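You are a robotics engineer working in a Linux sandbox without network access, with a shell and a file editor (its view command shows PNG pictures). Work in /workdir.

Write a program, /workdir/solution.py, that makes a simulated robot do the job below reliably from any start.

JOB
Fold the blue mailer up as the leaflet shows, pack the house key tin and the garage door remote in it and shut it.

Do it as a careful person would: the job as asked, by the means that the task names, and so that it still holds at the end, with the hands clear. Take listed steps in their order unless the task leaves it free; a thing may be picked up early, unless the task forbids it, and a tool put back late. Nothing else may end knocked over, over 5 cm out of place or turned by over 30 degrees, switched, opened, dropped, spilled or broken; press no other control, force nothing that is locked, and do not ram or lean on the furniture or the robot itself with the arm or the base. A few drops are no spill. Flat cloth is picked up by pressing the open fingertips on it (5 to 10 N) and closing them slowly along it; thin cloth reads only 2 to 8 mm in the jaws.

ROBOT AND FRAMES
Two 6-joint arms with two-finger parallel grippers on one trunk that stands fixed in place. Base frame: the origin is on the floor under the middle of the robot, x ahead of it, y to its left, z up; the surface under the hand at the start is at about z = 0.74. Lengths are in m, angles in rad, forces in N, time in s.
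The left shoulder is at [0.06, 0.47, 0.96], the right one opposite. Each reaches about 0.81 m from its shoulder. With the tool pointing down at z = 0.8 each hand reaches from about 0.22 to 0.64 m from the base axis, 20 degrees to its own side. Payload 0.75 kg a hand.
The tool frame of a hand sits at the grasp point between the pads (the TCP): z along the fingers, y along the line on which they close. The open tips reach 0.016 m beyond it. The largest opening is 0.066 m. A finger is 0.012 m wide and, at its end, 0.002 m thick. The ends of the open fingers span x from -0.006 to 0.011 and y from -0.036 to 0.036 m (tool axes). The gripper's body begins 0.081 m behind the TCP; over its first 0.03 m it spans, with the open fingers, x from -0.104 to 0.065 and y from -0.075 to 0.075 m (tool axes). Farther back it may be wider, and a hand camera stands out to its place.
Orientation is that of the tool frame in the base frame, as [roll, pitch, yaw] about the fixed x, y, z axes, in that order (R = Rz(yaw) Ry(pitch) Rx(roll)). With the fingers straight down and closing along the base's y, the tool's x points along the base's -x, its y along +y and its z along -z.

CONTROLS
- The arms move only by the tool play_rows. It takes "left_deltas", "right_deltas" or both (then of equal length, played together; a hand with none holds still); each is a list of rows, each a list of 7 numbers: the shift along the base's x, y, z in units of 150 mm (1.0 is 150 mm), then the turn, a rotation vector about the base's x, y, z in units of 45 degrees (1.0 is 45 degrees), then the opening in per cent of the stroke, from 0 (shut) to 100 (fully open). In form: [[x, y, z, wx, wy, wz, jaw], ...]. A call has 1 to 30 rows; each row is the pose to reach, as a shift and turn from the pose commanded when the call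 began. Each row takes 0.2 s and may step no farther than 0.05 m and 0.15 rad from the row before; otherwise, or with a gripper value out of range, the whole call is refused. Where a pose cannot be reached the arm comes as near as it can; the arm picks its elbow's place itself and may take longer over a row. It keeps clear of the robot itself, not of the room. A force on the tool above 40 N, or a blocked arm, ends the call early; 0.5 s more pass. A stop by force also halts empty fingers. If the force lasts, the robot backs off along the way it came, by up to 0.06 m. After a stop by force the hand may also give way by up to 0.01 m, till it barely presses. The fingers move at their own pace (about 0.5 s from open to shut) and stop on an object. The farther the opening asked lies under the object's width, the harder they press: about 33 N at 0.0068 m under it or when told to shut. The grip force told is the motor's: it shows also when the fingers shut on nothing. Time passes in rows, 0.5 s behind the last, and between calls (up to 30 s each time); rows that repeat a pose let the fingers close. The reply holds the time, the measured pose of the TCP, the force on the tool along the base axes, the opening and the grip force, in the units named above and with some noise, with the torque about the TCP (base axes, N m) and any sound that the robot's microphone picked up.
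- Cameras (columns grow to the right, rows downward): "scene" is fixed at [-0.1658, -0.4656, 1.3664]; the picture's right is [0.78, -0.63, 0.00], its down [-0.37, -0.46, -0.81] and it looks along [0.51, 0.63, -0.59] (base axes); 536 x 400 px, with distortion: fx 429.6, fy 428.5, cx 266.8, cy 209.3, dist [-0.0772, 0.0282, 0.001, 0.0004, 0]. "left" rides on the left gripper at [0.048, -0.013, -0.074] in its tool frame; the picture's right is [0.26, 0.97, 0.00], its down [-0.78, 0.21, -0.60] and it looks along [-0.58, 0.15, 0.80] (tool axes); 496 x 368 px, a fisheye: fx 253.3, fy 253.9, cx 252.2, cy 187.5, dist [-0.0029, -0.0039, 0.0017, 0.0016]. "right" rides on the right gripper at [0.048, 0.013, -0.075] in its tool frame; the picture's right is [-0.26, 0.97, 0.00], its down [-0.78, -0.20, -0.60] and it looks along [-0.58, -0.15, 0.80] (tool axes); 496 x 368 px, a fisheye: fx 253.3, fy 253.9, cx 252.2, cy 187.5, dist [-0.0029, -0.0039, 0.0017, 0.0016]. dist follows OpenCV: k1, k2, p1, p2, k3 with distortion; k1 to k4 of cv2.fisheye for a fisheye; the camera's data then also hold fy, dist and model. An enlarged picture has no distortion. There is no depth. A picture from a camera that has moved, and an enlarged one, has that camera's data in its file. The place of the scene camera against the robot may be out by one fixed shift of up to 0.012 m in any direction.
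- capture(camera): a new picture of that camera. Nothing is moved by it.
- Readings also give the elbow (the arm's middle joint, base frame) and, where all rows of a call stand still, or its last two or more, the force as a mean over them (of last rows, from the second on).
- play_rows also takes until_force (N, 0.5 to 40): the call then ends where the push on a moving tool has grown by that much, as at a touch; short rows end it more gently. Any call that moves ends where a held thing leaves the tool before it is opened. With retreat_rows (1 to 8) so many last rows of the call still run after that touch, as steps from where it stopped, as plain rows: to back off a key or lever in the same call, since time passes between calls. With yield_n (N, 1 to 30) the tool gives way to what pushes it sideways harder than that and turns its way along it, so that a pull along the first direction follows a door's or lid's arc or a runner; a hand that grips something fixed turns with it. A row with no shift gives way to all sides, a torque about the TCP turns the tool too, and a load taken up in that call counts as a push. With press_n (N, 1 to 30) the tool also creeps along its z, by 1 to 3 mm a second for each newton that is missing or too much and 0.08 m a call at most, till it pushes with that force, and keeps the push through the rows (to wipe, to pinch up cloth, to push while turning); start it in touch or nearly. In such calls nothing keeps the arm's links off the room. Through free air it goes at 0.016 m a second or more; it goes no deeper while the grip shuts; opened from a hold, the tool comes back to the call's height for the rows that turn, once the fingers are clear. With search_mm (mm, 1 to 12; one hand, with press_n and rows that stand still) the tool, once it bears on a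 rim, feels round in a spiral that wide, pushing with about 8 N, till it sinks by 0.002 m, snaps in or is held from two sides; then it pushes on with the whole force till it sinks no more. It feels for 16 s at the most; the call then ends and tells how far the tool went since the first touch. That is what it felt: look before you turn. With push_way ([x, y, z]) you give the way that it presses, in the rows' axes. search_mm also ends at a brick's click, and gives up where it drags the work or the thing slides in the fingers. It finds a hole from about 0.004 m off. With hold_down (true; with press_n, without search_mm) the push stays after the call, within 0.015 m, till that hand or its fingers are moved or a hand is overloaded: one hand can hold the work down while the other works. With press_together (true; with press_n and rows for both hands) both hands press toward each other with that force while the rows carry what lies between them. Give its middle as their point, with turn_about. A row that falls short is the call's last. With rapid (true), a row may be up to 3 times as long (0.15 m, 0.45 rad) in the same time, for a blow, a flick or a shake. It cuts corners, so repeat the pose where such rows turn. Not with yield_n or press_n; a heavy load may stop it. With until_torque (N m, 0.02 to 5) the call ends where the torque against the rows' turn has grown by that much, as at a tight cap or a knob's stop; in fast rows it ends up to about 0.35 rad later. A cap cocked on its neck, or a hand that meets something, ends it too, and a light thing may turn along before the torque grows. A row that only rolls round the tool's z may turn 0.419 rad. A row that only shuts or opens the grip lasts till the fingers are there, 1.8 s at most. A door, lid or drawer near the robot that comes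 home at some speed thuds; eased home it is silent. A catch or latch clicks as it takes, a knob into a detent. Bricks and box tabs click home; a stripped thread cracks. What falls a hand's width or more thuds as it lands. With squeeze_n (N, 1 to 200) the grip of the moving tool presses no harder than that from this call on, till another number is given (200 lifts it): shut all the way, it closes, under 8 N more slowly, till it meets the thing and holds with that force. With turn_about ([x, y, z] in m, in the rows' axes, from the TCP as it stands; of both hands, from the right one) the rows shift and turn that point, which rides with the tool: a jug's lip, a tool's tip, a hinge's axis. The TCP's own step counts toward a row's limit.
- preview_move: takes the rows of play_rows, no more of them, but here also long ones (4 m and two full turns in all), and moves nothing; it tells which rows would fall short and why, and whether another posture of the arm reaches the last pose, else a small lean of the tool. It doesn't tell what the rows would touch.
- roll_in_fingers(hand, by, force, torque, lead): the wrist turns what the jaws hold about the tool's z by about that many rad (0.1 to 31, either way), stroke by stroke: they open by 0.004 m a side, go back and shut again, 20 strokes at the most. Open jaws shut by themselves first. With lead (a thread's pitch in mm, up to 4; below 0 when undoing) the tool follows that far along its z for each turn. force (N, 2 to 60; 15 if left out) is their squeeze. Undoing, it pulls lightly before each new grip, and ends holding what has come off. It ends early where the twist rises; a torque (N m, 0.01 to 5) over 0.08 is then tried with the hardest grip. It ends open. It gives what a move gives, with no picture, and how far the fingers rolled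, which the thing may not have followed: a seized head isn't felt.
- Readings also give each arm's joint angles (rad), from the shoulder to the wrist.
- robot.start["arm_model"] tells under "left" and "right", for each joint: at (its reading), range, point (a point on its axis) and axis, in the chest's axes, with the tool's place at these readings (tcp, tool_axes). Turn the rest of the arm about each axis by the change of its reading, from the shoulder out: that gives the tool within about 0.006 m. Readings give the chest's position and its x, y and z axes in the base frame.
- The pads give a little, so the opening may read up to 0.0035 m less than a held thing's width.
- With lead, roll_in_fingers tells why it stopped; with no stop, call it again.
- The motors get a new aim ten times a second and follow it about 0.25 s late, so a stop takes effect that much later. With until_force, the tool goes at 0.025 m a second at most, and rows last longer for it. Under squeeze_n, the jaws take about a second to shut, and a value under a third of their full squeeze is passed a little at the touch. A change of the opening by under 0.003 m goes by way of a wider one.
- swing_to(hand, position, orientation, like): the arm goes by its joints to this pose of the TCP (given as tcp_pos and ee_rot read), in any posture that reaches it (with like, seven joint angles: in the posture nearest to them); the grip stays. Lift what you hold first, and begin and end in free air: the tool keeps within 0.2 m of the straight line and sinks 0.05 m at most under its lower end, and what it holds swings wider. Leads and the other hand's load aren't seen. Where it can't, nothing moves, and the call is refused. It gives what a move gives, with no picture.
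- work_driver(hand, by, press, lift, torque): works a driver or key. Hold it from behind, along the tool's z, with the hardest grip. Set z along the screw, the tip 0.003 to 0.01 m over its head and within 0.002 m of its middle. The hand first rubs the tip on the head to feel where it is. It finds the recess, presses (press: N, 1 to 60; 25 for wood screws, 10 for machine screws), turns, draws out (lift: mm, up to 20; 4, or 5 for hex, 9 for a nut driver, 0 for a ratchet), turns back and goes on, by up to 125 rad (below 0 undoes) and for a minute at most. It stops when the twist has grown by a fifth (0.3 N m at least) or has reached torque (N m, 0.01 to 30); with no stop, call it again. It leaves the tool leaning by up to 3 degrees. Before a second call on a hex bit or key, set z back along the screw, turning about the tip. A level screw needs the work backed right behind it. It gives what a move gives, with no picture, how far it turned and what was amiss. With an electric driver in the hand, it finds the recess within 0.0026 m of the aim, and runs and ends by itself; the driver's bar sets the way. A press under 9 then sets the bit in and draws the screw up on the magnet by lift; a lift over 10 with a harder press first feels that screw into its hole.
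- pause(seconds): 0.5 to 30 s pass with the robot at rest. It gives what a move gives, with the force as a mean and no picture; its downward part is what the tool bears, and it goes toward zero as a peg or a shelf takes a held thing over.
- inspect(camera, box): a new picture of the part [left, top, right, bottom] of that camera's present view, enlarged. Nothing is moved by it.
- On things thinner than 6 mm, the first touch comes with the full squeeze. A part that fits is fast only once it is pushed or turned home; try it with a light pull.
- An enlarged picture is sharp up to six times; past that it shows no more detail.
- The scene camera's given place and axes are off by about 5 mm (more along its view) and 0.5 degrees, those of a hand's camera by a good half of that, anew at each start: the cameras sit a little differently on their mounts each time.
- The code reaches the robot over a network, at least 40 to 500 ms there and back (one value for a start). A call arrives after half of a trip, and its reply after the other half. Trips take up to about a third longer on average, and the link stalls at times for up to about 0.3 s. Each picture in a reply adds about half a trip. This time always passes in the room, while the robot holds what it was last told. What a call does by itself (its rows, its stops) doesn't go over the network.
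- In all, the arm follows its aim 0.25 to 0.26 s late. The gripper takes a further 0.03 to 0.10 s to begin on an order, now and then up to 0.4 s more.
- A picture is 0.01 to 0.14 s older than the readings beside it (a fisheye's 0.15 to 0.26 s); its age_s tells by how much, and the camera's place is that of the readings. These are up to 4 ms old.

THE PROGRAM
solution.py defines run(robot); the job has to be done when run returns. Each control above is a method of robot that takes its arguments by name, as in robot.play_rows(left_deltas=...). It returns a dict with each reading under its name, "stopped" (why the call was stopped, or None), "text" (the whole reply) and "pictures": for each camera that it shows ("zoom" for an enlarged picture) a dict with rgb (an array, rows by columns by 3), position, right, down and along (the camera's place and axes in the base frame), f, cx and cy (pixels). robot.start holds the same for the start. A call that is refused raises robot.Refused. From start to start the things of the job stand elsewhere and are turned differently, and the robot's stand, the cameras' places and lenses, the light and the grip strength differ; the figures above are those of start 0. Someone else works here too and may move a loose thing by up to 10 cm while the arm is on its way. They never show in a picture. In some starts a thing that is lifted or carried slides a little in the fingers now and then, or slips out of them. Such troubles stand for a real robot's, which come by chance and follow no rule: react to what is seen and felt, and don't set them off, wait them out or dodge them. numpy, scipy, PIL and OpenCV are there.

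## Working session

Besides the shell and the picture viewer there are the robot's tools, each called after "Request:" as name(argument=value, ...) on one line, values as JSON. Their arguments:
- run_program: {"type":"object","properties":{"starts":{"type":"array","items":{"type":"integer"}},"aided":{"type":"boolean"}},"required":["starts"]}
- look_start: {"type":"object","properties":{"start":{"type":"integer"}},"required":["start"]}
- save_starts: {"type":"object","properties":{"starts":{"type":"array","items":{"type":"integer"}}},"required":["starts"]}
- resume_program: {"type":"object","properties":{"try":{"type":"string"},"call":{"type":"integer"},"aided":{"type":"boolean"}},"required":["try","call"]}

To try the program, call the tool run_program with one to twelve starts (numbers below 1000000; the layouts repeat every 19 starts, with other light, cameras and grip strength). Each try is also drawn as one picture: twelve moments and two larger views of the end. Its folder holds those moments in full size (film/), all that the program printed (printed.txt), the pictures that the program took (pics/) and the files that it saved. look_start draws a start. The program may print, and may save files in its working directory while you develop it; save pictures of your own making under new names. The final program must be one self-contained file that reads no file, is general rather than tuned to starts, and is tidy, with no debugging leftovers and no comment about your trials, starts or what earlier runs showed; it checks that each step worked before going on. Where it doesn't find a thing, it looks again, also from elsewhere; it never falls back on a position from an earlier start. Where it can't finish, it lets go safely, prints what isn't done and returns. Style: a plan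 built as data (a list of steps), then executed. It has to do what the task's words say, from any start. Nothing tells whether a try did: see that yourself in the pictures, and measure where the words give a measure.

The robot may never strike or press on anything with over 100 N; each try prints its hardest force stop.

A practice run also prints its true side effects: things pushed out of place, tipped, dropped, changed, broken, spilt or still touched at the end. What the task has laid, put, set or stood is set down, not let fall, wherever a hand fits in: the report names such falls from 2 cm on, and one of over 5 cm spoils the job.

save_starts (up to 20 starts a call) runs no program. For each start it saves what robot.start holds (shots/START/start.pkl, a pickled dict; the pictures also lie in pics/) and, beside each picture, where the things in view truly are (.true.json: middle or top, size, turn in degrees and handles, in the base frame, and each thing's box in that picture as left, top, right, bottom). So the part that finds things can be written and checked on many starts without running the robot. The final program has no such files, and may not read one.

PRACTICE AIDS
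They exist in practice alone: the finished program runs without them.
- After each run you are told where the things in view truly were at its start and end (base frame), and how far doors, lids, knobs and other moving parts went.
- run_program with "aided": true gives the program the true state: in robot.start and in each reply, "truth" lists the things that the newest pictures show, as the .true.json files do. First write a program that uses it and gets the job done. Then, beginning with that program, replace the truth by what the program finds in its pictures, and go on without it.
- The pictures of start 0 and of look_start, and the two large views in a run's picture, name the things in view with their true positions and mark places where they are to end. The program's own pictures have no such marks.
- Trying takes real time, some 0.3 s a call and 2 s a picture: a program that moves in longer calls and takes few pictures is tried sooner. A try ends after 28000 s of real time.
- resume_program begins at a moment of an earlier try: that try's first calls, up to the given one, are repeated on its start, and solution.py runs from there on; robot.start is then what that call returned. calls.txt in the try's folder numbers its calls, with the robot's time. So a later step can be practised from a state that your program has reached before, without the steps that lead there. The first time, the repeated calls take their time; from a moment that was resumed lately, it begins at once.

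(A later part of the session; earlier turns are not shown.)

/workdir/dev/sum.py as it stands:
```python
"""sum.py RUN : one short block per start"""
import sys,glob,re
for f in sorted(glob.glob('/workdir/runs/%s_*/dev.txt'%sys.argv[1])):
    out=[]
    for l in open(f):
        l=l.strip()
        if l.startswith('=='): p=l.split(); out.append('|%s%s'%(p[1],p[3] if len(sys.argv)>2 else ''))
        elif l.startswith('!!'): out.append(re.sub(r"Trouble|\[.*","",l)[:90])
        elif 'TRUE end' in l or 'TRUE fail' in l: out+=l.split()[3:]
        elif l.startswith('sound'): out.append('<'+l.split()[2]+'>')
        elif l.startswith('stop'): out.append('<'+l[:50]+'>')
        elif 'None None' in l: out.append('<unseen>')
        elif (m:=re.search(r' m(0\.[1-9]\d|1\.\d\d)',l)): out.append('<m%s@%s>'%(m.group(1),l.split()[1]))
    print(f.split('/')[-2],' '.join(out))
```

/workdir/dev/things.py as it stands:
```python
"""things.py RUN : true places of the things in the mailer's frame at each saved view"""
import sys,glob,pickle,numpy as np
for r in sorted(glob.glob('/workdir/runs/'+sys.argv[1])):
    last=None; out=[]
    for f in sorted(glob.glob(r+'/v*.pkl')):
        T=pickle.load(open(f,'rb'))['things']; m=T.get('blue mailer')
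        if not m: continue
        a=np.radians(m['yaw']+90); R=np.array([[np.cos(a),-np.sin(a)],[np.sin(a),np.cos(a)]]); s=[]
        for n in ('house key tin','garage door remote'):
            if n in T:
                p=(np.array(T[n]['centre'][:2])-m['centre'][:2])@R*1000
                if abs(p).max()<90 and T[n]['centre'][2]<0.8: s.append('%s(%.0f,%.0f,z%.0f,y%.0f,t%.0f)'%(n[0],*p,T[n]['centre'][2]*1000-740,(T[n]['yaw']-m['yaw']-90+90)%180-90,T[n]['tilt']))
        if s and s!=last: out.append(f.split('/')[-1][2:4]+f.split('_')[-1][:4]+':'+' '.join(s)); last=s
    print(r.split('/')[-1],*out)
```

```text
truly, at the end (base frame, m): blue mailer middle [0.364, -0.043, 0.741], turned -86.0 degrees; house key tin middle [0.364, -0.08, 0.751], turned 4.0 degrees; blue mailer left lid wing middle [0.355, 0.026, 0.803], turned to 97.8 degrees (shut 90.0, open 0.0); blue mailer left wall top middle [0.358, 0.037, 0.8], turned to 88.4 degrees (shut 90.0, open 0.0); blue mailer tuck flap middle [0.308, -0.047, 0.854], turned to 1.3 degrees (shut 90.0, open 0.0); blue mailer lid middle [0.37, -0.042, 0.821], turned to 60.1 degrees (shut 90.0, open 0.0); blue mailer left inner wall middle [0.359, 0.034, 0.772], turned to 90.9 degrees (shut 90.0, open 0.0); blue mailer left outer wall middle [0.358, 0.041, 0.771], turned to 89.5 degrees (shut 90.0, open 0.0); blue mailer front wall middle [0.317, -0.046, 0.77], turned to 89.5 degrees (shut 90.0, open 0.0); blue mailer back wall middle [0.41, -0.039, 0.771], turned to 91.3 degrees (shut 90.0, open 0.0); blue mailer right lid wing middle [0.365, -0.112, 0.803], turned to 98.3 degrees (shut 90.0, open 0.0); blue mailer right wall top middle [0.37, -0.123, 0.8], turned to 87.7 degrees (shut 90.0, open 0.0); blue mailer right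 inner wall middle [0.369, -0.119, 0.772], turned to 91.6 degrees (shut 90.0, open 0.0); blue mailer right outer wall middle [0.37, -0.126, 0.771], turned to 89.5 degrees (shut 90.0, open 0.0); tube vase middle [0.445, -0.455, 0.818], turned -90.0 degrees; tube vase middle [0.51, -0.455, 0.818], turned -90.0 degrees
truly, parts that move: blue mailer right front ear turns from 90 (shut) to 0 (open) degrees: -0 at the start, -93.9 to 149.2 on the way, 89.4 at the end; blue mailer right outer wall turns from 90 (shut) to 0 (open) degrees: -0 at the start, -0.8 to 90.5 on the way, 89.5 at the end; blue mailer front wall turns from 90 (shut) to 0 (open) degrees: 0 at the start, -1.4 to 157.2 on the way, 89.5 at the end; blue mailer right wall top turns from 90 (shut) to 0 (open) degrees: -0 at the start, -0.1 to 88.8 on the way, 87.7 at the end; blue mailer right inner wall turns from 90 (shut) to 0 (open) degrees: -0 at the start, -0 to 110.4 on the way, 91.6 at the end; blue mailer right back ear turns from 90 (shut) to 0 (open) degrees: 0 at the start, -31.6 to 172 on the way, 89.3 at the end; blue mailer left wall top turns from 90 (shut) to 0 (open) degrees: -0 at the start, -0 to 89.7 on the way, 88.4 at the end; blue mailer left inner wall turns from 90 (shut) to 0 (open) degrees: -0 at the start, -0 to 111.4 on the way, 90.9 at the end
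Could not fold the left front ear in: the left front ear has not stayed in
Could not tuck the flap in: the mailer does not look as it should
Could not tuck the flap in: the mailer does not look as it should
Not done: tuck the flap in; shut the lid
t 834.2

start 8: the program ran to its end; ended at 879 s after 521 calls; force stops 0; side effects: none; picture: runs/069_start8/film.png
truly, at the start (base frame, m): blue mailer middle [0.422, 0.102, 0.741], turned -66.0 degrees; house key tin middle [0.505, 0.338, 0.748], turned 42.0 degrees; blue mailer inside top [0.426, 0.104, 0.743], turned -66.0 degrees; garage door remote middle [0.447, -0.245, 0.748], turned 59.0 degrees; blue mailer left inner wall middle [0.351, 0.264, 0.741], turned to -0.0 degrees (shut 90.0, open 0.0); blue mailer left wall top middle [0.363, 0.235, 0.741], turned to -0.0 degrees (shut 90.0, open 0.0); blue mailer left outer wall middle [0.377, 0.205, 0.741], turned to -0.0 degrees (shut 90.0, open 0.0); blue mailer left back ear middle [0.449, 0.224, 0.741], turned to 0.0 degrees (shut 90.0, open 0.0); blue mailer left lid wing middle [0.521, 0.248, 0.741], turned to 0.0 degrees (shut 90.0, open 0.0); blue mailer left front ear middle [0.314, 0.164, 0.741], turned to -0.0 degrees (shut 90.0, open 0.0); blue mailer back wall middle [0.491, 0.133, 0.741], turned to -0.0 degrees (shut 90.0, open 0.0); blue mailer lid middle [0.559, 0.163, 0.741], turned to -0.0 degrees (shut 90.0, open 0.0); blue mailer front wall middle [0.354, 0.072, 0.741], turned to 0.0 degrees (shut 90.0, open 0.0); blue mailer right front ear middle [0.395, -0.019, 0.741], turned to -0.0 degrees (shut 90.0, open 0.0); blue mailer tuck flap middle [0.623, 0.192, 0.741], turned to -0.0 degrees (shut 90.0, open 0.0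); blue mailer right back ear middle [0.531, 0.041, 0.741], turned to 0.0 degrees (shut 90.0, open 0.0)
truly, at the end (base frame, m): blue mailer middle [0.485, 0.058, 0.741], turned -87.0 degrees; house key tin middle [0.484, 0.016, 0.751], turned -177.0 degrees; blue mailer inside top [0.489, 0.058, 0.743], turned -87.0 degrees; garage door remote middle [0.485, 0.087, 0.751], turned -179.0 degrees; blue mailer left lid wing middle [0.486, 0.125, 0.827], turned to 103.3 degrees (shut 90.0, open 0.0); blue mailer left wall top middle [0.481, 0.138, 0.799], turned to 90.8 degrees (shut 90.0, open 0.0); blue mailer tuck flap middle [0.46, 0.057, 0.886], turned to 33.1 degrees (shut 90.0, open 0.0); blue mailer left outer wall middle [0.481, 0.141, 0.771], turned to 89.5 degrees (shut 90.0, open 0.0); blue mailer left inner wall middle [0.482, 0.134, 0.771], turned to 88.4 degrees (shut 90.0, open 0.0); blue mailer right lid wing middle [0.493, -0.012, 0.826], turned to 96.1 degrees (shut 90.0, open 0.0); blue mailer lid middle [0.507, 0.059, 0.838], turned to 30.5 degrees (shut 90.0, open 0.0); blue mailer right wall top middle [0.489, -0.022, 0.8], turned to 90.5 degrees (shut 90.0, open 0.0); blue mailer back wall middle [0.531, 0.06, 0.771], turned to 91.3 degrees (shut 90.0, open 0.0); blue mailer right front ear middle [0.462, -0.023, 0.769], turned to 89.4 degrees (shut 90.0, open 0.0); blue mailer front wall middle [0.438, 0.056, 0.77], turned to 89.2 degrees (shut 90.0, open 0.0); blue mailer right outer wall middle [0.489, -0.026, 0.771], turned to 89.5 degrees (shut 90.0, open 0.0)
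truly, parts that move: blue mailer left inner wall turns from 90 (shut) to 0 (open) degrees: -0 at the start, -0 to 108.3 on the way, 88.4 at the end; blue mailer left wall top turns from 90 (shut) to 0 (open) degrees: -0 at the start, -0 to 93 on the way, 90.8 at the end; blue mailer left outer wall turns from 90 (shut) to 0 (open) degrees: -0 at the start, -0 to 90.5 on the way, 89.5 at the end; blue mailer left back ear turns from 90 (shut) to 0 (open) degrees: 0 at the start, -32.5 to 172 on the way, 90 at the end; blue mailer left lid wing turns from 90 (shut) to 0 (open) degrees: 0 at the start, -3.2 to 172 on the way, 103.3 at the end; blue mailer left front ear turns from 90 (shut) to 0 (open) degrees: -0 at the start, -36.7 to 146.9 on the way, 89.4 at the end; blue mailer back wall turns from 90 (shut) to 0 (open) degrees: -0 at the start, -0.2 to 150.1 on the way, 91.3 at the end; blue mailer lid turns from 90 (shut) to 0 (open) degrees: -0 at the start, -106 to 72.5 on the way, 30.5 at the end
Could not tuck the flap in: the right hand cannot reach [447.  48. 172.] (joints [55. 58. 23. -7. 84. 53.])
Could not tuck the flap in: the right hand cannot reach [447.  91. 189.] (joints [56. 66.  6. -2. 97. 52.])
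Not done: tuck the flap in; shut the lid
t 879.2

start 10: the program ran to its end; ended at 896 s after 531 calls; force stops 0; side effects: none; picture: runs/069_start10/film.png
truly, at the start (base frame, m): blue mailer middle [0.409, 0.117, 0.742], turned -93.0 degrees; house key tin middle [0.368, 0.359, 0.75], turned -38.0 degrees; blue mailer inside top [0.413, 0.116, 0.743], turned -93.0 degrees; garage door remote middle [0.395, -0.259, 0.748], turned 34.0 degrees; blue mailer left outer wall middle [0.414, 0.229, 0.742], turned to 0.0 degrees (shut 90.0, open 0.0); blue mailer left wall top middle [0.416, 0.261, 0.742], turned to -0.0 degrees (shut 90.0, open 0.0); blue mailer left front ear middle [0.34, 0.22, 0.742], turned to -0.0 degrees (shut 90.0, open 0.0); blue mailer left inner wall middle [0.417, 0.293, 0.741], turned to -0.0 degrees (shut 90.0, open 0.0); blue mailer left back ear middle [0.488, 0.213, 0.742], turned to 0.0 degrees (shut 90.0, open 0.0); blue mailer front wall middle [0.334, 0.12, 0.742], turned to 0.0 degrees (shut 90.0, open 0.0); blue mailer right front ear middle [0.331, 0.02, 0.742], turned to -0.0 degrees (shut 90.0, open 0.0); blue mailer back wall middle [0.485, 0.113, 0.742], turned to -0.0 degrees (shut 90.0, open 0.0); blue mailer right wall top middle [0.403, -0.028, 0.742], turned to -0.0 degrees (shut 90.0, open 0.0); blue mailer right inner wall middle [0.401, -0.06, 0.742], turned to -0.0 degrees (shut 90.0, open 0.0); blue mailer right outer wall middle [0.404, 0.004, 0.742], turned to -0.0 degrees (shut 90.0, open 0.0); blue mailer left lid wing middle [0.563, 0.202, 0.742], turned to -0.0 degrees (shut 90.0, open 0.0)
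truly, at the end (base frame, m): blue mailer middle [0.515, 0.029, 0.741], turned -86.0 degrees; house key tin middle [0.516, -0.017, 0.751], turned -176.0 degrees; blue mailer inside top [0.519, 0.029, 0.743], turned -86.0 degrees; garage door remote middle [0.512, 0.057, 0.751], turned -177.0 degrees; blue mailer left lid wing middle [0.514, 0.096, 0.827], turned to 103.2 degrees (shut 90.0, open 0.0); blue mailer left wall top middle [0.509, 0.109, 0.799], turned to 93.5 degrees (shut 90.0, open 0.0); blue mailer left outer wall middle [0.509, 0.112, 0.771], turned to 89.5 degrees (shut 90.0, open 0.0); blue mailer left inner wall middle [0.509, 0.105, 0.771], turned to 85.7 degrees (shut 90.0, open 0.0); blue mailer tuck flap middle [0.491, 0.027, 0.887], turned to 34.2 degrees (shut 90.0, open 0.0); blue mailer lid middle [0.537, 0.031, 0.838], turned to 29.8 degrees (shut 90.0, open 0.0); blue mailer right lid wing middle [0.525, -0.039, 0.827], turned to 98.2 degrees (shut 90.0, open 0.0); blue mailer right wall top middle [0.521, -0.051, 0.799], turned to 93.3 degrees (shut 90.0, open 0.0); blue mailer back wall middle [0.561, 0.033, 0.771], turned to 91.3 degrees (shut 90.0, open 0.0); blue mailer front wall middle [0.468, 0.026, 0.77], turned to 89.6 degrees (shut 90.0, open 0.0); blue mailer right front ear middle [0.494, -0.053, 0.769], turned to 89.4 degrees (shut 90.0, open 0.0); blue mailer right outer wall middle [0.521, -0.054, 0.771], turned to 89.5 degrees (shut 90.0, open 0.0)
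truly, parts that move: blue mailer left outer wall turns from 90 (shut) to 0 (open) degrees: 0 at the start, -1.7 to 90.5 on the way, 89.5 at the end; blue mailer left wall top turns from 90 (shut) to 0 (open) degrees: -0 at the start, -0 to 98.7 on the way, 93.5 at the end; blue mailer left front ear turns from 90 (shut) to 0 (open) degrees: -0 at the start, -86.6 to 147.2 on the way, 89.4 at the end; blue mailer left inner wall turns from 90 (shut) to 0 (open) degrees: -0 at the start, -0 to 109.3 on the way, 85.7 at the end; blue mailer left back ear turns from 90 (shut) to 0 (open) degrees: 0 at the start, -54.5 to 172 on the way, 89.7 at the end; blue mailer front wall turns from 90 (shut) to 0 (open) degrees: 0 at the start, -1.4 to 156.2 on the way, 89.6 at the end; blue mailer right front ear turns from 90 (shut) to 0 (open) degrees: -0 at the start, -61.8 to 147.8 on the way, 89.4 at the end; blue mailer back wall turns from 90 (shut) to 0 (open) degrees: -0 at the start, -0.3 to 155.8 on the way, 91.3 at the end
Could not tuck the flap in: the flap has not gone in
Could not tuck the flap in: the right hand cannot reach [485.  53. 189.] (joints [51. 65.  6.  3. 96. 49.])
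Not done: tuck the flap in; shut the lid
t 895.6

start 12: the program ran to its end; ended at 860 s after 478 calls; force stops 0; side effects: none; picture: runs/069_start12/film.png
truly, at the start (base frame, m): blue mailer middle [0.37, 0.03, 0.741], turned -69.0 degrees; house key tin middle [0.396, 0.36, 0.748], turned -164.0 degrees; blue mailer inside top [0.374, 0.031, 0.743], turned -69.0 degrees; garage door remote middle [0.354, -0.279, 0.748], turned 49.0 degrees; blue mailer left back ear middle [0.403, 0.15, 0.741], turned to 0.0 degrees (shut 90.0, open 0.0); blue mailer left wall top middle [0.318, 0.165, 0.741], turned to -0.0 degrees (shut 90.0, open 0.0); blue mailer left outer wall middle [0.329, 0.135, 0.741], turned to -0.0 degrees (shut 90.0, open 0.0); blue mailer left inner wall middle [0.306, 0.194, 0.741], turned to -0.0 degrees (shut 90.0, open 0.0); blue mailer left lid wing middle [0.476, 0.17, 0.741], turned to 0.0 degrees (shut 90.0, open 0.0); blue mailer right front ear middle [0.337, -0.09, 0.741], turned to -0.0 degrees (shut 90.0, open 0.0); blue mailer back wall middle [0.441, 0.057, 0.741], turned to -0.0 degrees (shut 90.0, open 0.0); blue mailer left front ear middle [0.265, 0.097, 0.741], turned to -0.0 degrees (shut 90.0, open 0.0); blue mailer right wall top middle [0.422, -0.105, 0.741], turned to -0.0 degrees (shut 90.0, open 0.0); blue mailer right outer wall middle [0.411, -0.075, 0.741], turned to -0.0 degrees (shut 90.0, open 0.0); blue mailer right inner wall middle [0.434, -0.134, 0.741], turned to -0.0 degrees (shut 90.0, open 0.0); blue mailer lid middle [0.509, 0.084, 0.741], turned to -0.0 degrees (shut 90.0, open 0.0)
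truly, at the end (base frame, m): blue mailer middle [0.357, 0.04, 0.741], turned -76.0 degrees; house key tin middle [0.362, 0.004, 0.751], turned 13.0 degrees; blue mailer inside top [0.361, 0.041, 0.743], turned -76.0 degrees; garage door remote middle [0.353, 0.073, 0.751], turned -166.0 degrees; blue mailer left lid wing middle [0.358, 0.11, 0.841], turned to 100.7 degrees (shut 90.0, open 0.0); blue mailer tuck flap middle [0.384, 0.047, 0.913], turned to -0.0 degrees (shut 90.0, open 0.0); blue mailer lid middle [0.394, 0.049, 0.844], turned to 7.4 degrees (shut 90.0, open 0.0); blue mailer left wall top middle [0.337, 0.117, 0.799], turned to 93.9 degrees (shut 90.0, open 0.0); blue mailer right lid wing middle [0.392, -0.023, 0.84], turned to 97.0 degrees (shut 90.0, open 0.0); blue mailer left back ear middle [0.362, 0.124, 0.768], turned to 89.4 degrees (shut 90.0, open 0.0); blue mailer left outer wall middle [0.336, 0.121, 0.771], turned to 89.5 degrees (shut 90.0, open 0.0); blue mailer left inner wall middle [0.338, 0.114, 0.771], turned to 85.4 degrees (shut 90.0, open 0.0); blue mailer right wall top middle [0.377, -0.038, 0.799], turned to 93.4 degrees (shut 90.0, open 0.0); blue mailer back wall middle [0.401, 0.051, 0.771], turned to 91.3 degrees (shut 90.0, open 0.0); blue mailer right outer wall middle [0.378, -0.041, 0.771], turned to 89.5 degrees (shut 90.0, open 0.0); blue mailer right inner wall middle [0.376, -0.034, 0.771], turned to 85.9 degrees (shut 90.0, open 0.0)
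truly, parts that move: blue mailer left back ear turns from 90 (shut) to 0 (open) degrees: 0 at the start, -60.2 to 172 on the way, 89.4 at the end; blue mailer left wall top turns from 90 (shut) to 0 (open) degrees: -0 at the start, -0 to 98.3 on the way, 93.9 at the end; blue mailer left outer wall turns from 90 (shut) to 0 (open) degrees: -0 at the start, -0 to 90.5 on the way, 89.5 at the end; blue mailer left inner wall turns from 90 (shut) to 0 (open) degrees: -0 at the start, -0 to 111.6 on the way, 85.4 at the end; blue mailer left lid wing turns from 90 (shut) to 0 (open) degrees: 0 at the start, -0.9 to 171 on the way, 100.7 at the end; blue mailer right front ear turns from 90 (shut) to 0 (open) degrees: -0 at the start, -89.6 to 149.3 on the way, 89.4 at the end; blue mailer back wall turns from 90 (shut) to 0 (open) degrees: -0 at the start, -0.3 to 157.7 on the way, 91.3 at the end; blue mailer left front ear turns from 90 (shut) to 0 (open) degrees: -0 at the start, -71.3 to 149.2 on the way, 89.4 at the end
Could not pack the remote: the garage door remote has slipped out
Could not shut the lid: row 1 steps farther than a row can; nothing moved
Could not shut the lid: the mailer does not look as it should
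Not done: shut the lid
t 858.6

start 13: the program ran to its end; ended at 155 s after 80 calls; force stops 0; side effects: none; picture: runs/069_start13/film.png
truly, at the start (base frame, m): blue mailer middle [0.433, 0.089, 0.742], turned -54.0 degrees; house key tin middle [0.436, 0.322, 0.748], turned 135.0 degrees; blue mailer inside top [0.437, 0.091, 0.743], turned -54.0 degrees; garage door remote middle [0.429, -0.267, 0.748], turned -106.0 degrees; blue mailer right front ear middle [0.433, -0.036, 0.742], turned to -0.0 degrees (shut 90.0, open 0.0); blue mailer front wall middle [0.373, 0.044, 0.742], turned to -0.0 degrees (shut 90.0, open 0.0); blue mailer right outer wall middle [0.5, -0.002, 0.742], turned to -0.0 degrees (shut 90.0, open 0.0); blue mailer right wall top middle [0.519, -0.028, 0.742], turned to -0.0 degrees (shut 90.0, open 0.0); blue mailer right inner wall middle [0.538, -0.053, 0.742], turned to -0.0 degrees (shut 90.0, open 0.0); blue mailer left front ear middle [0.315, 0.125, 0.742], turned to -0.0 degrees (shut 90.0, open 0.0); blue mailer left lid wing middle [0.498, 0.252, 0.742], turned to -0.0 degrees (shut 90.0, open 0.0); blue mailer left back ear middle [0.434, 0.213, 0.742], turned to 0.0 degrees (shut 90.0, open 0.0); blue mailer left inner wall middle [0.329, 0.231, 0.742], turned to -0.0 degrees (shut 90.0, open 0.0); blue mailer left wall top middle [0.347, 0.205, 0.742], turned to -0.0 degrees (shut 90.0, open 0.0); blue mailer left outer wall middle [0.367, 0.179, 0.742], turned to -0.0 degrees (shut 90.0, open 0.0); blue mailer right back ear middle [0.552, 0.052, 0.742], turned to -0.0 degrees (shut 90.0, open 0.0)
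truly, at the end (base frame, m): blue mailer middle [0.433, 0.089, 0.742], turned -54.0 degrees; house key tin middle [0.436, 0.322, 0.748], turned 135.0 degrees; blue mailer inside top [0.437, 0.091, 0.743], turned -54.0 degrees; blue mailer right front ear middle [0.433, -0.036, 0.742], turned to -0.0 degrees (shut 90.0, open 0.0); blue mailer front wall middle [0.373, 0.044, 0.742], turned to 0.0 degrees (shut 90.0, open 0.0); blue mailer left back ear middle [0.434, 0.213, 0.742], turned to -0.0 degrees (shut 90.0, open 0.0); blue mailer left wall top middle [0.347, 0.205, 0.742], turned to -0.0 degrees (shut 90.0, open 0.0); blue mailer left outer wall middle [0.367, 0.179, 0.742], turned to 0.0 degrees (shut 90.0, open 0.0); blue mailer left inner wall middle [0.329, 0.231, 0.742], turned to -0.0 degrees (shut 90.0, open 0.0); blue mailer right outer wall middle [0.5, -0.002, 0.742], turned to -0.0 degrees (shut 90.0, open 0.0); blue mailer right wall top middle [0.519, -0.028, 0.742], turned to -0.0 degrees (shut 90.0, open 0.0); blue mailer left lid wing middle [0.498, 0.252, 0.742], turned to -0.0 degrees (shut 90.0, open 0.0); blue mailer right inner wall middle [0.538, -0.053, 0.742], turned to 0.0 degrees (shut 90.0, open 0.0); blue mailer left front ear middle [0.315, 0.125, 0.742], turned to 0.0 degrees (shut 90.0, open 0.0); blue mailer back wall middle [0.494, 0.134, 0.742], turned to -0.1 degrees (shut 90.0, open 0.0); blue mailer right back ear middle [0.552, 0.052, 0.742], turned to -0.0 degrees (shut 90.0, open 0.0)
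truly, parts that move: blue mailer right front ear turns from 90 (shut) to 0 (open) degrees: -0 at the start, -0 to -0 on the way, -0 at the end; blue mailer front wall turns from 90 (shut) to 0 (open) degrees: -0 at the start, -0 to -0 on the way, 0 at the end; blue mailer right outer wall turns from 90 (shut) to 0 (open) degrees: -0 at the start, -0.1 to -0 on the way, -0 at the end; blue mailer right wall top turns from 90 (shut) to 0 (open) degrees: -0 at the start, -0 to -0 on the way, -0 at the end; blue mailer right inner wall turns from 90 (shut) to 0 (open) degrees: -0 at the start, -0 to 0.1 on the way, 0 at the end; blue mailer left front ear turns from 90 (shut) to 0 (open) degrees: -0 at the start, -0 to -0 on the way, 0 at the end; blue mailer left lid wing turns from 90 (shut) to 0 (open) degrees: -0 at the start, -0 to -0 on the way, -0 at the end; blue mailer left back ear turns from 90 (shut) to 0 (open) degrees: 0 at the start, 0 to 0 on the way, -0 at the end
Could not fold the front wall up: the right hand cannot reach [508. -79.   3.] (joints [39. 69. 30.  5. 80.  1.])
Could not fold the front wall up: the right hand cannot reach [513. -78.  93.] (joints [39. 69. 13.  6. 96.  1.])
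Not done: fold the front wall up; fold the back wall up; fold the left back ear in; fold the left front ear in; fold the right back ear in; fold the right front ear in; fold the right side; fold the left side; pack the tin; pack the remote; fold the wings in; tuck the flap in; shut the lid
t 155.1

start 15: the program ran to its end; ended at 943 s after 501 calls; force stops 0; side effects: none; picture: runs/069_start15/film.png
truly, at the start (base frame, m): blue mailer middle [0.392, 0.038, 0.741], turned -72.0 degrees; house key tin middle [0.394, 0.427, 0.748], turned -29.0 degrees; blue mailer inside top [0.396, 0.039, 0.743], turned -72.0 degrees; garage door remote middle [0.449, -0.241, 0.748], turned -80.0 degrees; blue mailer right front ear middle [0.354, -0.08, 0.741], turned to -0.0 degrees (shut 90.0, open 0.0); blue mailer left inner wall middle [0.336, 0.205, 0.741], turned to -0.0 degrees (shut 90.0, open 0.0); blue mailer right outer wall middle [0.428, -0.069, 0.741], turned to -0.0 degrees (shut 90.0, open 0.0); blue mailer left wall top middle [0.346, 0.176, 0.741], turned to -0.0 degrees (shut 90.0, open 0.0); blue mailer right wall top middle [0.438, -0.099, 0.741], turned to -0.0 degrees (shut 90.0, open 0.0); blue mailer right inner wall middle [0.448, -0.129, 0.741], turned to -0.0 degrees (shut 90.0, open 0.0); blue mailer left outer wall middle [0.356, 0.145, 0.741], turned to -0.0 degrees (shut 90.0, open 0.0); blue mailer front wall middle [0.321, 0.014, 0.741], turned to 0.0 degrees (shut 90.0, open 0.0); blue mailer left back ear middle [0.431, 0.156, 0.741], turned to 0.0 degrees (shut 90.0, open 0.0); blue mailer left front ear middle [0.29, 0.11, 0.741], turned to -0.0 degrees (shut 90.0, open 0.0); blue mailer right back ear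 middle [0.494, -0.033, 0.741], turned to 0.0 degrees (shut 90.0, open 0.0); blue mailer left lid wing middle [0.504, 0.173, 0.741], turned to 0.0 degrees (shut 90.0, open 0.0)
truly, at the end (base frame, m): blue mailer middle [0.351, 0.012, 0.741], turned -111.0 degrees; house key tin middle [0.336, -0.02, 0.751], turned 160.0 degrees; garage door remote middle [0.367, 0.031, 0.751], turned -22.0 degrees; blue mailer left lid wing middle [0.373, 0.076, 0.814], turned to 103.1 degrees (shut 90.0, open 0.0); blue mailer left wall top middle [0.379, 0.087, 0.799], turned to 93.8 degrees (shut 90.0, open 0.0); blue mailer right lid wing middle [0.325, -0.053, 0.814], turned to 95.0 degrees (shut 90.0, open 0.0); blue mailer tuck flap middle [0.314, 0.026, 0.878], turned to -5.6 degrees (shut 90.0, open 0.0); blue mailer right wall top middle [0.323, -0.063, 0.799], turned to 93.5 degrees (shut 90.0, open 0.0); blue mailer left outer wall middle [0.381, 0.09, 0.771], turned to 89.5 degrees (shut 90.0, open 0.0); blue mailer left inner wall middle [0.378, 0.084, 0.771], turned to 85.4 degrees (shut 90.0, open 0.0); blue mailer lid middle [0.362, 0.008, 0.829], turned to 47.1 degrees (shut 90.0, open 0.0); blue mailer right outer wall middle [0.322, -0.066, 0.771], turned to 89.5 degrees (shut 90.0, open 0.0); blue mailer right inner wall middle [0.324, -0.059, 0.771], turned to 85.8 degrees (shut 90.0, open 0.0); blue mailer front wall middle [0.308, 0.028, 0.77], turned to 90.2 degrees (shut 90.0, open 0.0); blue mailer back wall middle [0.394, -0.004, 0.771], turned to 91.3 degrees (shut 90.0, open 0.0); ball knob middle [0.345, -0.42, 0.757], turned -90.0 degrees
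truly, parts that move: blue mailer right front ear turns from 90 (shut) to 0 (open) degrees: -0 at the start, -86.9 to 148.9 on the way, 89.4 at the end; blue mailer left inner wall turns from 90 (shut) to 0 (open) degrees: -0 at the start, -0 to 110.6 on the way, 85.4 at the end; blue mailer right outer wall turns from 90 (shut) to 0 (open) degrees: -0 at the start, -2 to 90.5 on the way, 89.5 at the end; blue mailer left wall top turns from 90 (shut) to 0 (open) degrees: -0 at the start, -0 to 98 on the way, 93.8 at the end; blue mailer right wall top turns from 90 (shut) to 0 (open) degrees: -0 at the start, -0 to 97.9 on the way, 93.5 at the end; blue mailer right inner wall turns from 90 (shut) to 0 (open) degrees: -0 at the start, -0 to 110.3 on the way, 85.8 at the end; blue mailer left outer wall turns from 90 (shut) to 0 (open) degrees: -0 at the start, -0 to 90.5 on the way, 89.5 at the end; blue mailer front wall turns from 90 (shut) to 0 (open) degrees: 0 at the start, -2 to 155.8 on the way, 90.2 at the end
Could not clear the remote out of the way: the garage door remote is not between the fingers
Could not shut the lid: the mailer does not look as it should
Could not shut the lid: the lid does not stay shut
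Not done: shut the lid
t 942.0

start 17: the program ran to its end; ended at 780 s after 444 calls; force stops 0; side effects: none; picture: runs/069_start17/film.png
truly, at the start (base frame, m): blue mailer middle [0.387, 0.031, 0.741], turned -63.0 degrees; house key tin middle [0.507, 0.364, 0.748], turned -81.0 degrees; blue mailer inside top [0.391, 0.033, 0.743], turned -63.0 degrees; garage door remote middle [0.357, -0.316, 0.748], turned 147.0 degrees; blue mailer left back ear middle [0.407, 0.154, 0.741], turned to 0.0 degrees (shut 90.0, open 0.0); blue mailer left wall top middle [0.321, 0.159, 0.741], turned to -0.0 degrees (shut 90.0, open 0.0); blue mailer left outer wall middle [0.336, 0.131, 0.741], turned to -0.0 degrees (shut 90.0, open 0.0); blue mailer left inner wall middle [0.306, 0.187, 0.741], turned to -0.0 degrees (shut 90.0, open 0.0); blue mailer left lid wing middle [0.477, 0.182, 0.741], turned to 0.0 degrees (shut 90.0, open 0.0); blue mailer left front ear middle [0.276, 0.086, 0.741], turned to -0.0 degrees (shut 90.0, open 0.0); blue mailer back wall middle [0.455, 0.066, 0.741], turned to -0.0 degrees (shut 90.0, open 0.0); blue mailer lid middle [0.52, 0.099, 0.741], turned to -0.0 degrees (shut 90.0, open 0.0); blue mailer front wall middle [0.321, -0.004, 0.741], turned to 0.0 degrees (shut 90.0, open 0.0); blue mailer tuck flap middle [0.582, 0.132, 0.741], turned to -0.0 degrees (shut 90.0, open 0.0); blue mailer right front ear middle [0.368, -0.092, 0.741], turned to -0.0 degrees (shut 90.0, open 0.0); blue mailer right back ear middle [0.499, -0.024, 0.741], turned to 0.0 degrees (shut 90.0, open 0.0)
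truly, at the end (base frame, m): blue mailer middle [0.359, 0.0, 0.741], turned -83.0 degrees; house key tin middle [0.362, -0.034, 0.751], turned -174.0 degrees; blue mailer inside top [0.363, 0.001, 0.743], turned -83.0 degrees; garage door remote middle [0.363, 0.031, 0.751], turned 6.0 degrees; blue mailer left lid wing middle [0.348, 0.069, 0.814], turned to 97.8 degrees (shut 90.0, open 0.0); blue mailer left wall top middle [0.349, 0.08, 0.799], turned to 94.0 degrees (shut 90.0, open 0.0); blue mailer tuck flap middle [0.321, -0.005, 0.878], turned to -7.9 degrees (shut 90.0, open 0.0); blue mailer left outer wall middle [0.348, 0.083, 0.771], turned to 89.5 degrees (shut 90.0, open 0.0); blue mailer right lid wing middle [0.365, -0.068, 0.814], turned to 99.1 degrees (shut 90.0, open 0.0); blue mailer left inner wall middle [0.349, 0.076, 0.771], turned to 85.3 degrees (shut 90.0, open 0.0); blue mailer right wall top middle [0.369, -0.079, 0.799], turned to 93.4 degrees (shut 90.0, open 0.0); blue mailer lid middle [0.37, 0.002, 0.829], turned to 47.0 degrees (shut 90.0, open 0.0); blue mailer right outer wall middle [0.369, -0.083, 0.771], turned to 89.5 degrees (shut 90.0, open 0.0); blue mailer right inner wall middle [0.368, -0.076, 0.771], turned to 85.9 degrees (shut 90.0, open 0.0); blue mailer front wall middle [0.312, -0.006, 0.77], turned to 89.4 degrees (shut 90.0, open 0.0); blue mailer back wall middle [0.404, 0.006, 0.771], turned to 91.3 degrees (shut 90.0, open 0.0)
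truly, parts that move: blue mailer left back ear turns from 90 (shut) to 0 (open) degrees: 0 at the start, -48.6 to 172 on the way, 89.4 at the end; blue mailer left wall top turns from 90 (shut) to 0 (open) degrees: -0 at the start, -0 to 97.6 on the way, 94 at the end; blue mailer left outer wall turns from 90 (shut) to 0 (open) degrees: -0 at the start, -2 to 90.5 on the way, 89.5 at the end; blue mailer left inner wall turns from 90 (shut) to 0 (open) degrees: -0 at the start, -0 to 112.1 on the way, 85.3 at the end; blue mailer left lid wing turns from 90 (shut) to 0 (open) degrees: 0 at the start, -4 to 167.3 on the way, 97.8 at the end; blue mailer left front ear turns from 90 (shut) to 0 (open) degrees: -0 at the start, -62.9 to 150.1 on the way, 89.4 at the end; blue mailer back wall turns from 90 (shut) to 0 (open) degrees: -0 at the start, -0.8 to 154 on the way, 91.3 at the end; blue mailer lid turns from 90 (shut) to 0 (open) degrees: -0 at the start, -106.8 to 88 on the way, 47 at the end
t 779.3

start 18: the program ran to its end; ended at 1011 s after 517 calls; force stops 0; side effects: none; picture: runs/069_start18/film.png
truly, at the start (base frame, m): blue mailer middle [0.418, 0.03, 0.741], turned -66.0 degrees; house key tin middle [0.368, 0.341, 0.748], turned 126.0 degrees; blue mailer inside top [0.422, 0.031, 0.743], turned -66.0 degrees; garage door remote middle [0.382, -0.226, 0.748], turned 14.0 degrees; blue mailer right front ear middle [0.392, -0.092, 0.741], turned to -0.0 degrees (shut 90.0, open 0.0); blue mailer right wall top middle [0.478, -0.102, 0.741], turned to -0.0 degrees (shut 90.0, open 0.0); blue mailer right outer wall middle [0.465, -0.073, 0.741], turned to -0.0 degrees (shut 90.0, open 0.0); blue mailer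 right inner wall middle [0.491, -0.131, 0.741], turned to -0.0 degrees (shut 90.0, open 0.0); blue mailer front wall middle [0.35, -0.001, 0.741], turned to 0.0 degrees (shut 90.0, open 0.0); blue mailer right back ear middle [0.527, -0.031, 0.741], turned to 0.0 degrees (shut 90.0, open 0.0); blue mailer back wall middle [0.487, 0.061, 0.741], turned to -0.0 degrees (shut 90.0, open 0.0); blue mailer left inner wall middle [0.345, 0.19, 0.741], turned to -0.0 degrees (shut 90.0, open 0.0); blue mailer left wall top middle [0.358, 0.162, 0.741], turned to -0.0 degrees (shut 90.0, open 0.0); blue mailer left front ear middle [0.31, 0.09, 0.741], turned to -0.0 degrees (shut 90.0, open 0.0); blue mailer right lid wing middle [0.592, 0.007, 0.741], turned to 0.0 degrees (shut 90.0, open 0.0); blue mailer left outer wall middle [0.372, 0.132, 0.741], turned to -0.0 degrees (shut 90.0, open 0.0)
truly, at the end (base frame, m): blue mailer middle [0.509, 0.047, 0.741], turned -75.0 degrees; house key tin middle [0.52, -0.001, 0.751], turned 15.0 degrees; blue mailer inside top [0.513, 0.048, 0.743], turned -75.0 degrees; garage door remote middle [0.505, 0.069, 0.751], turned -164.0 degrees; blue mailer left lid wing middle [0.497, 0.113, 0.828], turned to 103.4 degrees (shut 90.0, open 0.0); blue mailer left wall top middle [0.489, 0.125, 0.799], turned to 93.3 degrees (shut 90.0, open 0.0); blue mailer left outer wall middle [0.488, 0.128, 0.771], turned to 89.5 degrees (shut 90.0, open 0.0); blue mailer tuck flap middle [0.485, 0.041, 0.884], turned to 41.8 degrees (shut 90.0, open 0.0); blue mailer left inner wall middle [0.49, 0.121, 0.771], turned to 86.0 degrees (shut 90.0, open 0.0); blue mailer lid middle [0.531, 0.053, 0.838], turned to 29.3 degrees (shut 90.0, open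 0.0); blue mailer right lid wing middle [0.531, -0.019, 0.827], turned to 97.3 degrees (shut 90.0, open 0.0); blue mailer right wall top middle [0.53, -0.03, 0.799], turned to 93.6 degrees (shut 90.0, open 0.0); blue mailer front wall middle [0.464, 0.035, 0.77], turned to 89.9 degrees (shut 90.0, open 0.0); blue mailer back wall middle [0.554, 0.059, 0.771], turned to 91.3 degrees (shut 90.0, open 0.0); blue mailer right front ear middle [0.504, -0.037, 0.769], turned to 89.4 degrees (shut 90.0, open 0.0); blue mailer right outer wall middle [0.531, -0.034, 0.771], turned to 89.5 degrees (shut 90.0, open 0.0)
truly, parts that move: blue mailer right front ear turns from 90 (shut) to 0 (open) degrees: -0 at the start, -91.5 to 148.4 on the way, 89.4 at the end; blue mailer right wall top turns from 90 (shut) to 0 (open) degrees: -0 at the start, -0 to 98.1 on the way, 93.6 at the end; blue mailer right outer wall turns from 90 (shut) to 0 (open) degrees: -0 at the start, -1.4 to 90.5 on the way, 89.5 at the end; blue mailer right inner wall turns from 90 (shut) to 0 (open) degrees: -0 at the start, -0 to 110.5 on the way, 85.7 at the end; blue mailer front wall turns from 90 (shut) to 0 (open) degrees: 0 at the start, 0 to 154.9 on the way, 89.9 at the end; blue mailer right back ear turns from 90 (shut) to 0 (open) degrees: 0 at the start, -54.3 to 172 on the way, 89.4 at the end; blue mailer back wall turns from 90 (shut) to 0 (open) degrees: -0 at the start, -0.2 to 155.8 on the way, 91.3 at the end; blue mailer left inner wall turns from 90 (shut) to 0 (open) degrees: -0 at the start, -0 to 111.8 on the way, 86 at the end
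Could not tuck the flap in: the flap has not gone in
Could not tuck the flap in: the right hand cannot reach [456.  65. 183.] (joints [52. 66.  6.  5. 96. 41.])
Not done: tuck the flap in; shut the lid
t 1010.7
```

```bash
cd /workdir; python3 dev/sum.py 069 | cut -c1-900; grep -h "   ear" runs/069_start*/dev.txt | awk '{printf "%s/%s ",$2,$4}'; echo; python3 dev/things.py '069_start*' | cut -c1-420
```

```text
069_start0 |0 |1 |2 <unseen> <unseen> <stop #52 stopped in row 9 (right hand): the held t> !! ('the garage door remote has slipped out')  |2 <unseen> <unseen> |3 <stop #134 stopped in row 5 (left hand): the force > !! ('stopped in row 5 (left hand): the force on the tool passed its limit at 40 N (the rea front=139 LFE=-8 RFE=-23 |3 <m0.27@v17> <m0.19@v18> !! ('the front edge has not come up')  front=77 LFE=-2
069_start10 |0 |1 |2 |3 |4 back=88 front=95 LFE=-33 lid=-56 RBE=-29 RFE=-29 |5 back=84 front=90 LBE=99 lid=-58 |6 |7 LFE=75 RBE=99 |8 RFE=75 |9 <click> RFE=89 RI=85 RO=90 RT=94 |10 <click> back=87 LFE=89 LI=85 LO=90 LT=94 RBE=89 |11 |12 |13 LBE=89 LW=165 lid=-15 RW=99 |14 <m0.17@v49> <stop #441 stopped in row 1 (left hand): the held t> <stop #470 stopped in row 20 (left hand): the held > <stop #499 stopped in row 21 (left hand): the held > !! ('the flap has not gone in')  |14 !! ('the right hand cannot reach 
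069_start12 |0 |1 |2 |3 |4 back=89 front=95 LFE=-34 lid=-60 RBE=-33 RFE=-31 |5 front=90 LBE=99 |6 |7 LFE=76 RBE=99 |8 RFE=76 |9 <click> RFE=89 RI=85 RO=90 RT=94 |10 <click> LFE=89 LI=85 LO=90 LT=94 RBE=89 |11 |12 <stop #322 stopped in row 9 (right hand): the held > !! ('the garage door remote has slipped out')  LBE=89 |12 |13 LW=164 lid=-14 RW=97 |14 <m0.19@v46> |15 <stop #445 stopped in row 1 (left hand): the held t> !! Refused('row 1 steps farther than a row can; nothing moved')  |15 <m0.57@v49> <m0.60@v50> <m0.60@v51> !! ('the mailer does not look as it should') 
069_start13 |0 |1 |2 |3 !! ('the right hand cannot reach  |3 !! ('the right hand cannot reach 
069_start15 |0 |1 |2 !! ('the garage door remote is not between the fingers')  |2 |3 |4 back=88 front=95 LFE=-28 lid=-56 RBE=-28 RFE=-29 |5 front=90 LBE=100 |6 |7 LFE=76 RBE=99 |8 RFE=77 |9 <click> RFE=89 RI=85 RO=90 RT=94 |10 <click> LFE=89 LI=85 LO=90 LT=94 RBE=89 |11 |12 |13 LBE=89 LW=164 lid=-15 RW=95 |14 <m0.19@v49> <stop #442 stopped in row 3 (left hand): the held t> |15 <m0.24@v52> <m0.22@v53> <m0.21@v54> !! ('the mailer does not look as it should')  |15 <m0.16@v55> !! ('the lid does not stay shut') 
069_start17 |0 |1 |2 |3 |4 back=87 front=95 LFE=-30 lid=-56 RBE=-25 RFE=-30 |5 front=90 LBE=99 |6 |7 LFE=78 RBE=99 |8 RFE=74 |9 <click> RFE=89 RI=85 RO=90 RT=94 |10 <click> LFE=89 LI=85 LO=90 LT=95 RBE=89 |11 |12 |13 LBE=89 LW=160 lid=-14 RW=99 |14 <m0.16@v43> <stop #414 stopped in row 5 (left hand): the held t> |15 <m0.10@v46>
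069_start18 |0 |1 |2 |3 |4 back=88 front=94 LFE=-27 lid=-55 RBE=-29 RFE=-33 |5 front=90 LBE=100 |6 |7 LFE=77 RBE=100 |8 RFE=77 |9 <click> RFE=89 RI=85 RO=90 RT=94 |10 <click> LFE=89 LI=85 LO=90 LT=94 RBE=89 |11 |12 |13 LBE=89 LW=164 lid=-14 RW=98 |14 <m0.14@v46> <stop #425 stopped in row 5 (left hand): the held t> <stop #427 stopped in row 11 (left hand): the held > <stop #456 stopped in row 19 (left hand): the held > <stop #485 stopped in row 16 (left hand): the held > !! ('the flap has not gone in')  |14 !! ('the right hand cannot reach 
069_start3 |0 |1 |2 |3 |4 back=86 front=94 LFE=-12 lid=-54 RBE=-21 RFE=-29 |5 front=90 LBE=99 lid=-57 |6 |7 !! ('the right back ear has not stayed in')  LFE=74 RBE=99 |7 RBE=102 |8 RFE=74 |9 <click> RI=87 RO=90 RT=92 |10 <click> LFE=89 LI=87 LO=90 LT=93 RBE=89 |11 |12 |13 LBE=89 LW=164 lid=-15 RW=95 |14 <m0.19@v50> <stop #467 stopped in row 19 (left hand): the held > <m0.13@v51> <m0.12@v52> <stop #496 stopped in row 17 (left hand): the held > <m0.12@v54> <m0.10@v56> !! ('the left hand cannot reach  |14 !! ('the left hand cannot reach 
069_start6 |0 |1 <unseen> <unseen> <unseen> |2 |3 |4 back=85 front=94 LFE=-30 lid=-54 RBE=-16 RFE=-36 |5 front=90 LBE=99 |6 !! ('the left front ear has not stayed in')  LFE=54 |6 |7 back=82 LFE=73 RBE=99 |8 RFE=76 |9 <click> RFE=89 RI=91 RO=90 RT=88 |10 <click> LFE=89 LI=91 LO=90 LT=89 RBE=89 |11 <unseen> <unseen> <unseen> |12 |13 back=87 LBE=89 LW=165 lid=-13 RW=99 |14 <m0.22@v53> <m0.22@v54> <m0.22@v55> !! ('the mailer does not look as it should')  |14 <m0.12@v58> <m0.13@v60> <m0.13@v61> <m0.23@v62> <m0.23@v63> <m0.22@v64> !! ('the mailer does not look as it should') 
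069_start8 |0 |1 |2 |3 |4 back=85 front=95 LFE=-15 lid=-54 RBE=-16 RFE=-27 |5 front=90 LBE=99 |6 |7 LFE=74 lid=-57 RBE=99 |8 RFE=76 |9 <click> RFE=89 RI=88 RO=90 RT=91 |10 <click> LFE=89 LI=88 LO=90 LT=91 RBE=89 |11 |12 |13 LBE=89 LW=165 lid=-10 RW=96 |14 <m0.15@v50> <stop #452 stopped in row 5 (left hand): the held t> <stop #481 stopped in row 20 (left hand): the held > !! ('the right hand cannot reach  |14 !! ('the right hand cannot reach 
100/99 80/75 104/99 76/75 100/99 76/76 104/99 76/76 100/100 76/76 100/99 76/77 104/99 84/78 104/99 76/74 104/100 80/77 104/100 76/77 104/99 76/74 36/99 104/102 76/74 104/99 52/54 80/73 112/99 80/76 104/99 76/74 100/99 76/76 
069_start0
069_start10 36pack:h(3,-31,z11,y2,t0) 43pack:h(3,-31,z11,y2,t0) g(9,33,z11,y0,t0) 47lid.:h(2,-31,z11,y1,t0) g(8,32,z12,y0,t0) 48wing:h(1,-31,z11,y1,t0) g(6,33,z11,y1,t0) 49tuck:h(1,-32,z11,y1,t0) g(5,33,z11,y1,t0) 50tuck:h(-3,-35,z11,y0,t0) g(-1,33,z11,y0,t0) 52tuck:h(-4,-35,z11,y0,t0) g(-0,35,z11,y-1,t0) 53tuck:h(-3,-38,z11,y0,t0) g(-2,32,z11,y0,t0) 55tuck:h(-4,-39,z11,y0,t0) g(-2,33,z11,y0,t0) 56tuck:h(-4,-44,z11,y
069_start12 30pack:h(2,-30,z11,y-1,t0) 40pack:h(2,-31,z11,y-2,t0) g(8,33,z11,y0,t0) 44lid.:h(1,-32,z11,y-1,t0) g(8,32,z12,y0,t0) 45wing:h(1,-33,z11,y-2,t0) g(5,33,z11,y0,t0) 46tuck:h(1,-34,z11,y-2,t0) g(6,34,z11,y0,t0) 47tuck:h(-2,-35,z11,y-2,t0) g(6,33,z11,y-1,t0) 49shut:h(-4,-36,z11,y-1,t0) g(4,33,z11,y0,t0)
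069_start13
069_start15 36pack:h(3,-28,z11,y2,t0) 43pack:h(2,-30,z11,y1,t0) g(8,32,z11,y0,t0) 47lid.:h(1,-31,z12,y0,t1) g(7,31,z12,y0,t1) 48wing:h(2,-31,z11,y1,t0) g(7,31,z11,y1,t0) 49tuck:h(1,-32,z11,y1,t0) g(8,31,z11,y1,t0) 50tuck:h(1,-33,z11,y2,t0) g(8,33,z11,y1,t0) 52shut:h(-3,-35,z11,y0,t0) g(9,23,z11,y-2,t0) 55shut:h(-3,-35,z11,y1,t0) g(8,23,z11,y-1,t0)
069_start17 30pack:h(3,-31,z11,y1,t0) 37pack:h(3,-31,z11,y0,t0) g(9,30,z11,y-1,t0) 41lid.:h(2,-32,z11,y1,t0) g(7,28,z12,y0,t0) 42wing:h(1,-31,z11,y-1,t0) g(6,29,z11,y0,t0) 43tuck:h(0,-32,z11,y-1,t0) g(6,29,z11,y0,t0) 44tuck:h(-1,-34,z11,y-1,t0) g(7,29,z11,y-1,t0) 46shut:h(-1,-34,z11,y-1,t0) g(8,30,z11,y-1,t0)
069_start18 33pack:h(4,-30,z11,y2,t0) 40pack:h(3,-29,z11,y1,t0) g(9,33,z11,y0,t0) 44lid.:h(2,-31,z11,y2,t0) g(7,31,z11,y1,t0) 45wing:h(1,-32,z11,y1,t0) g(6,31,z11,y0,t0) 46tuck:h(1,-32,z11,y2,t0) g(5,32,z11,y1,t0) 47tuck:h(-0,-37,z12,y1,t1) g(5,29,z12,y-2,t1) 49tuck:h(-1,-37,z11,y0,t0) 50tuck:h(-1,-43,z11,y-1,t0) 52tuck:h(-2,-43,z11,y-2,t0) 53tuck:h(-3,-49,z11,y-2,t0) 55tuck:h(-2,-49,z11,y0,t0) g(1,21,z11,y1,t0) 56tu
069_start3 37pack:h(3,-30,z11,y0,t0) 44pack:h(3,-31,z11,y0,t0) g(9,33,z11,y-1,t0) 48lid.:h(3,-32,z11,y0,t0) g(8,32,z11,y-1,t0) 49wing:h(-1,-32,z11,y1,t0) g(4,33,z11,y1,t0) 50tuck:h(-2,-32,z11,y0,t0) g(5,33,z11,y0,t0) 51tuck:h(-5,-37,z18,y0,t9) g(1,30,z19,y-1,t9) 53tuck:h(-4,-38,z11,y0,t0) g(3,31,z11,y-1,t0) 54tuck:h(-0,-43,z11,y2,t0) g(4,29,z11,y1,t0) 57tuck:h(-0,-44,z11,y2,t0) g(3,29,z11,y0,t0)
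069_start6 40pack:h(3,-32,z11,y0,t0) 47pack:h(4,-32,z11,y0,t0) g(9,34,z11,y-1,t0) 51lid.:h(3,-33,z11,y0,t0) g(8,34,z11,y0,t0) 52wing:h(1,-33,z11,y-1,t0) g(6,33,z11,y1,t0) 53tuck:h(-1,-33,z11,y-1,t0) g(5,33,z11,y1,t0) 56tuck:h(0,-33,z11,y-1,t0) g(5,34,z11,y2,t0) 57tuck:h(-2,-34,z11,y-2,t0) g(5,34,z11,y1,t0) 58tuck:h(-3,-36,z11,y-2,t0) g(6,34,z11,y0,t0) 62tuck:h(-2,-38,z11,y-1,t0) g(7,36,z11,y0,t0) 63tuck:h(-3,-38,z11,
069_start8 37pack:h(3,-31,z11,y0,t0) 44pack:h(3,-34,z11,y-2,t0) g(8,28,z11,y-1,t0) 48lid.:h(2,-34,z11,y-2,t0) g(8,28,z11,y-1,t0) 49wing:h(1,-36,z11,y-1,t0) g(7,28,z11,y0,t0) 50tuck:h(1,-37,z11,y-2,t0) g(8,27,z11,y-1,t0) 51tuck:h(-4,-39,z11,y0,t0) g(2,28,z11,y-2,t0) 53tuck:h(-4,-40,z11,y-1,t0) g(3,29,z11,y-3,t0) 54tuck:h(-4,-41,z15,y0,t6) g(-1,28,z16,y-2,t6) 56tuck:h(-3,-42,z11,y0,t0) g(2,29,z11,y-2,t0) 57tuck:h(-3,-4
```

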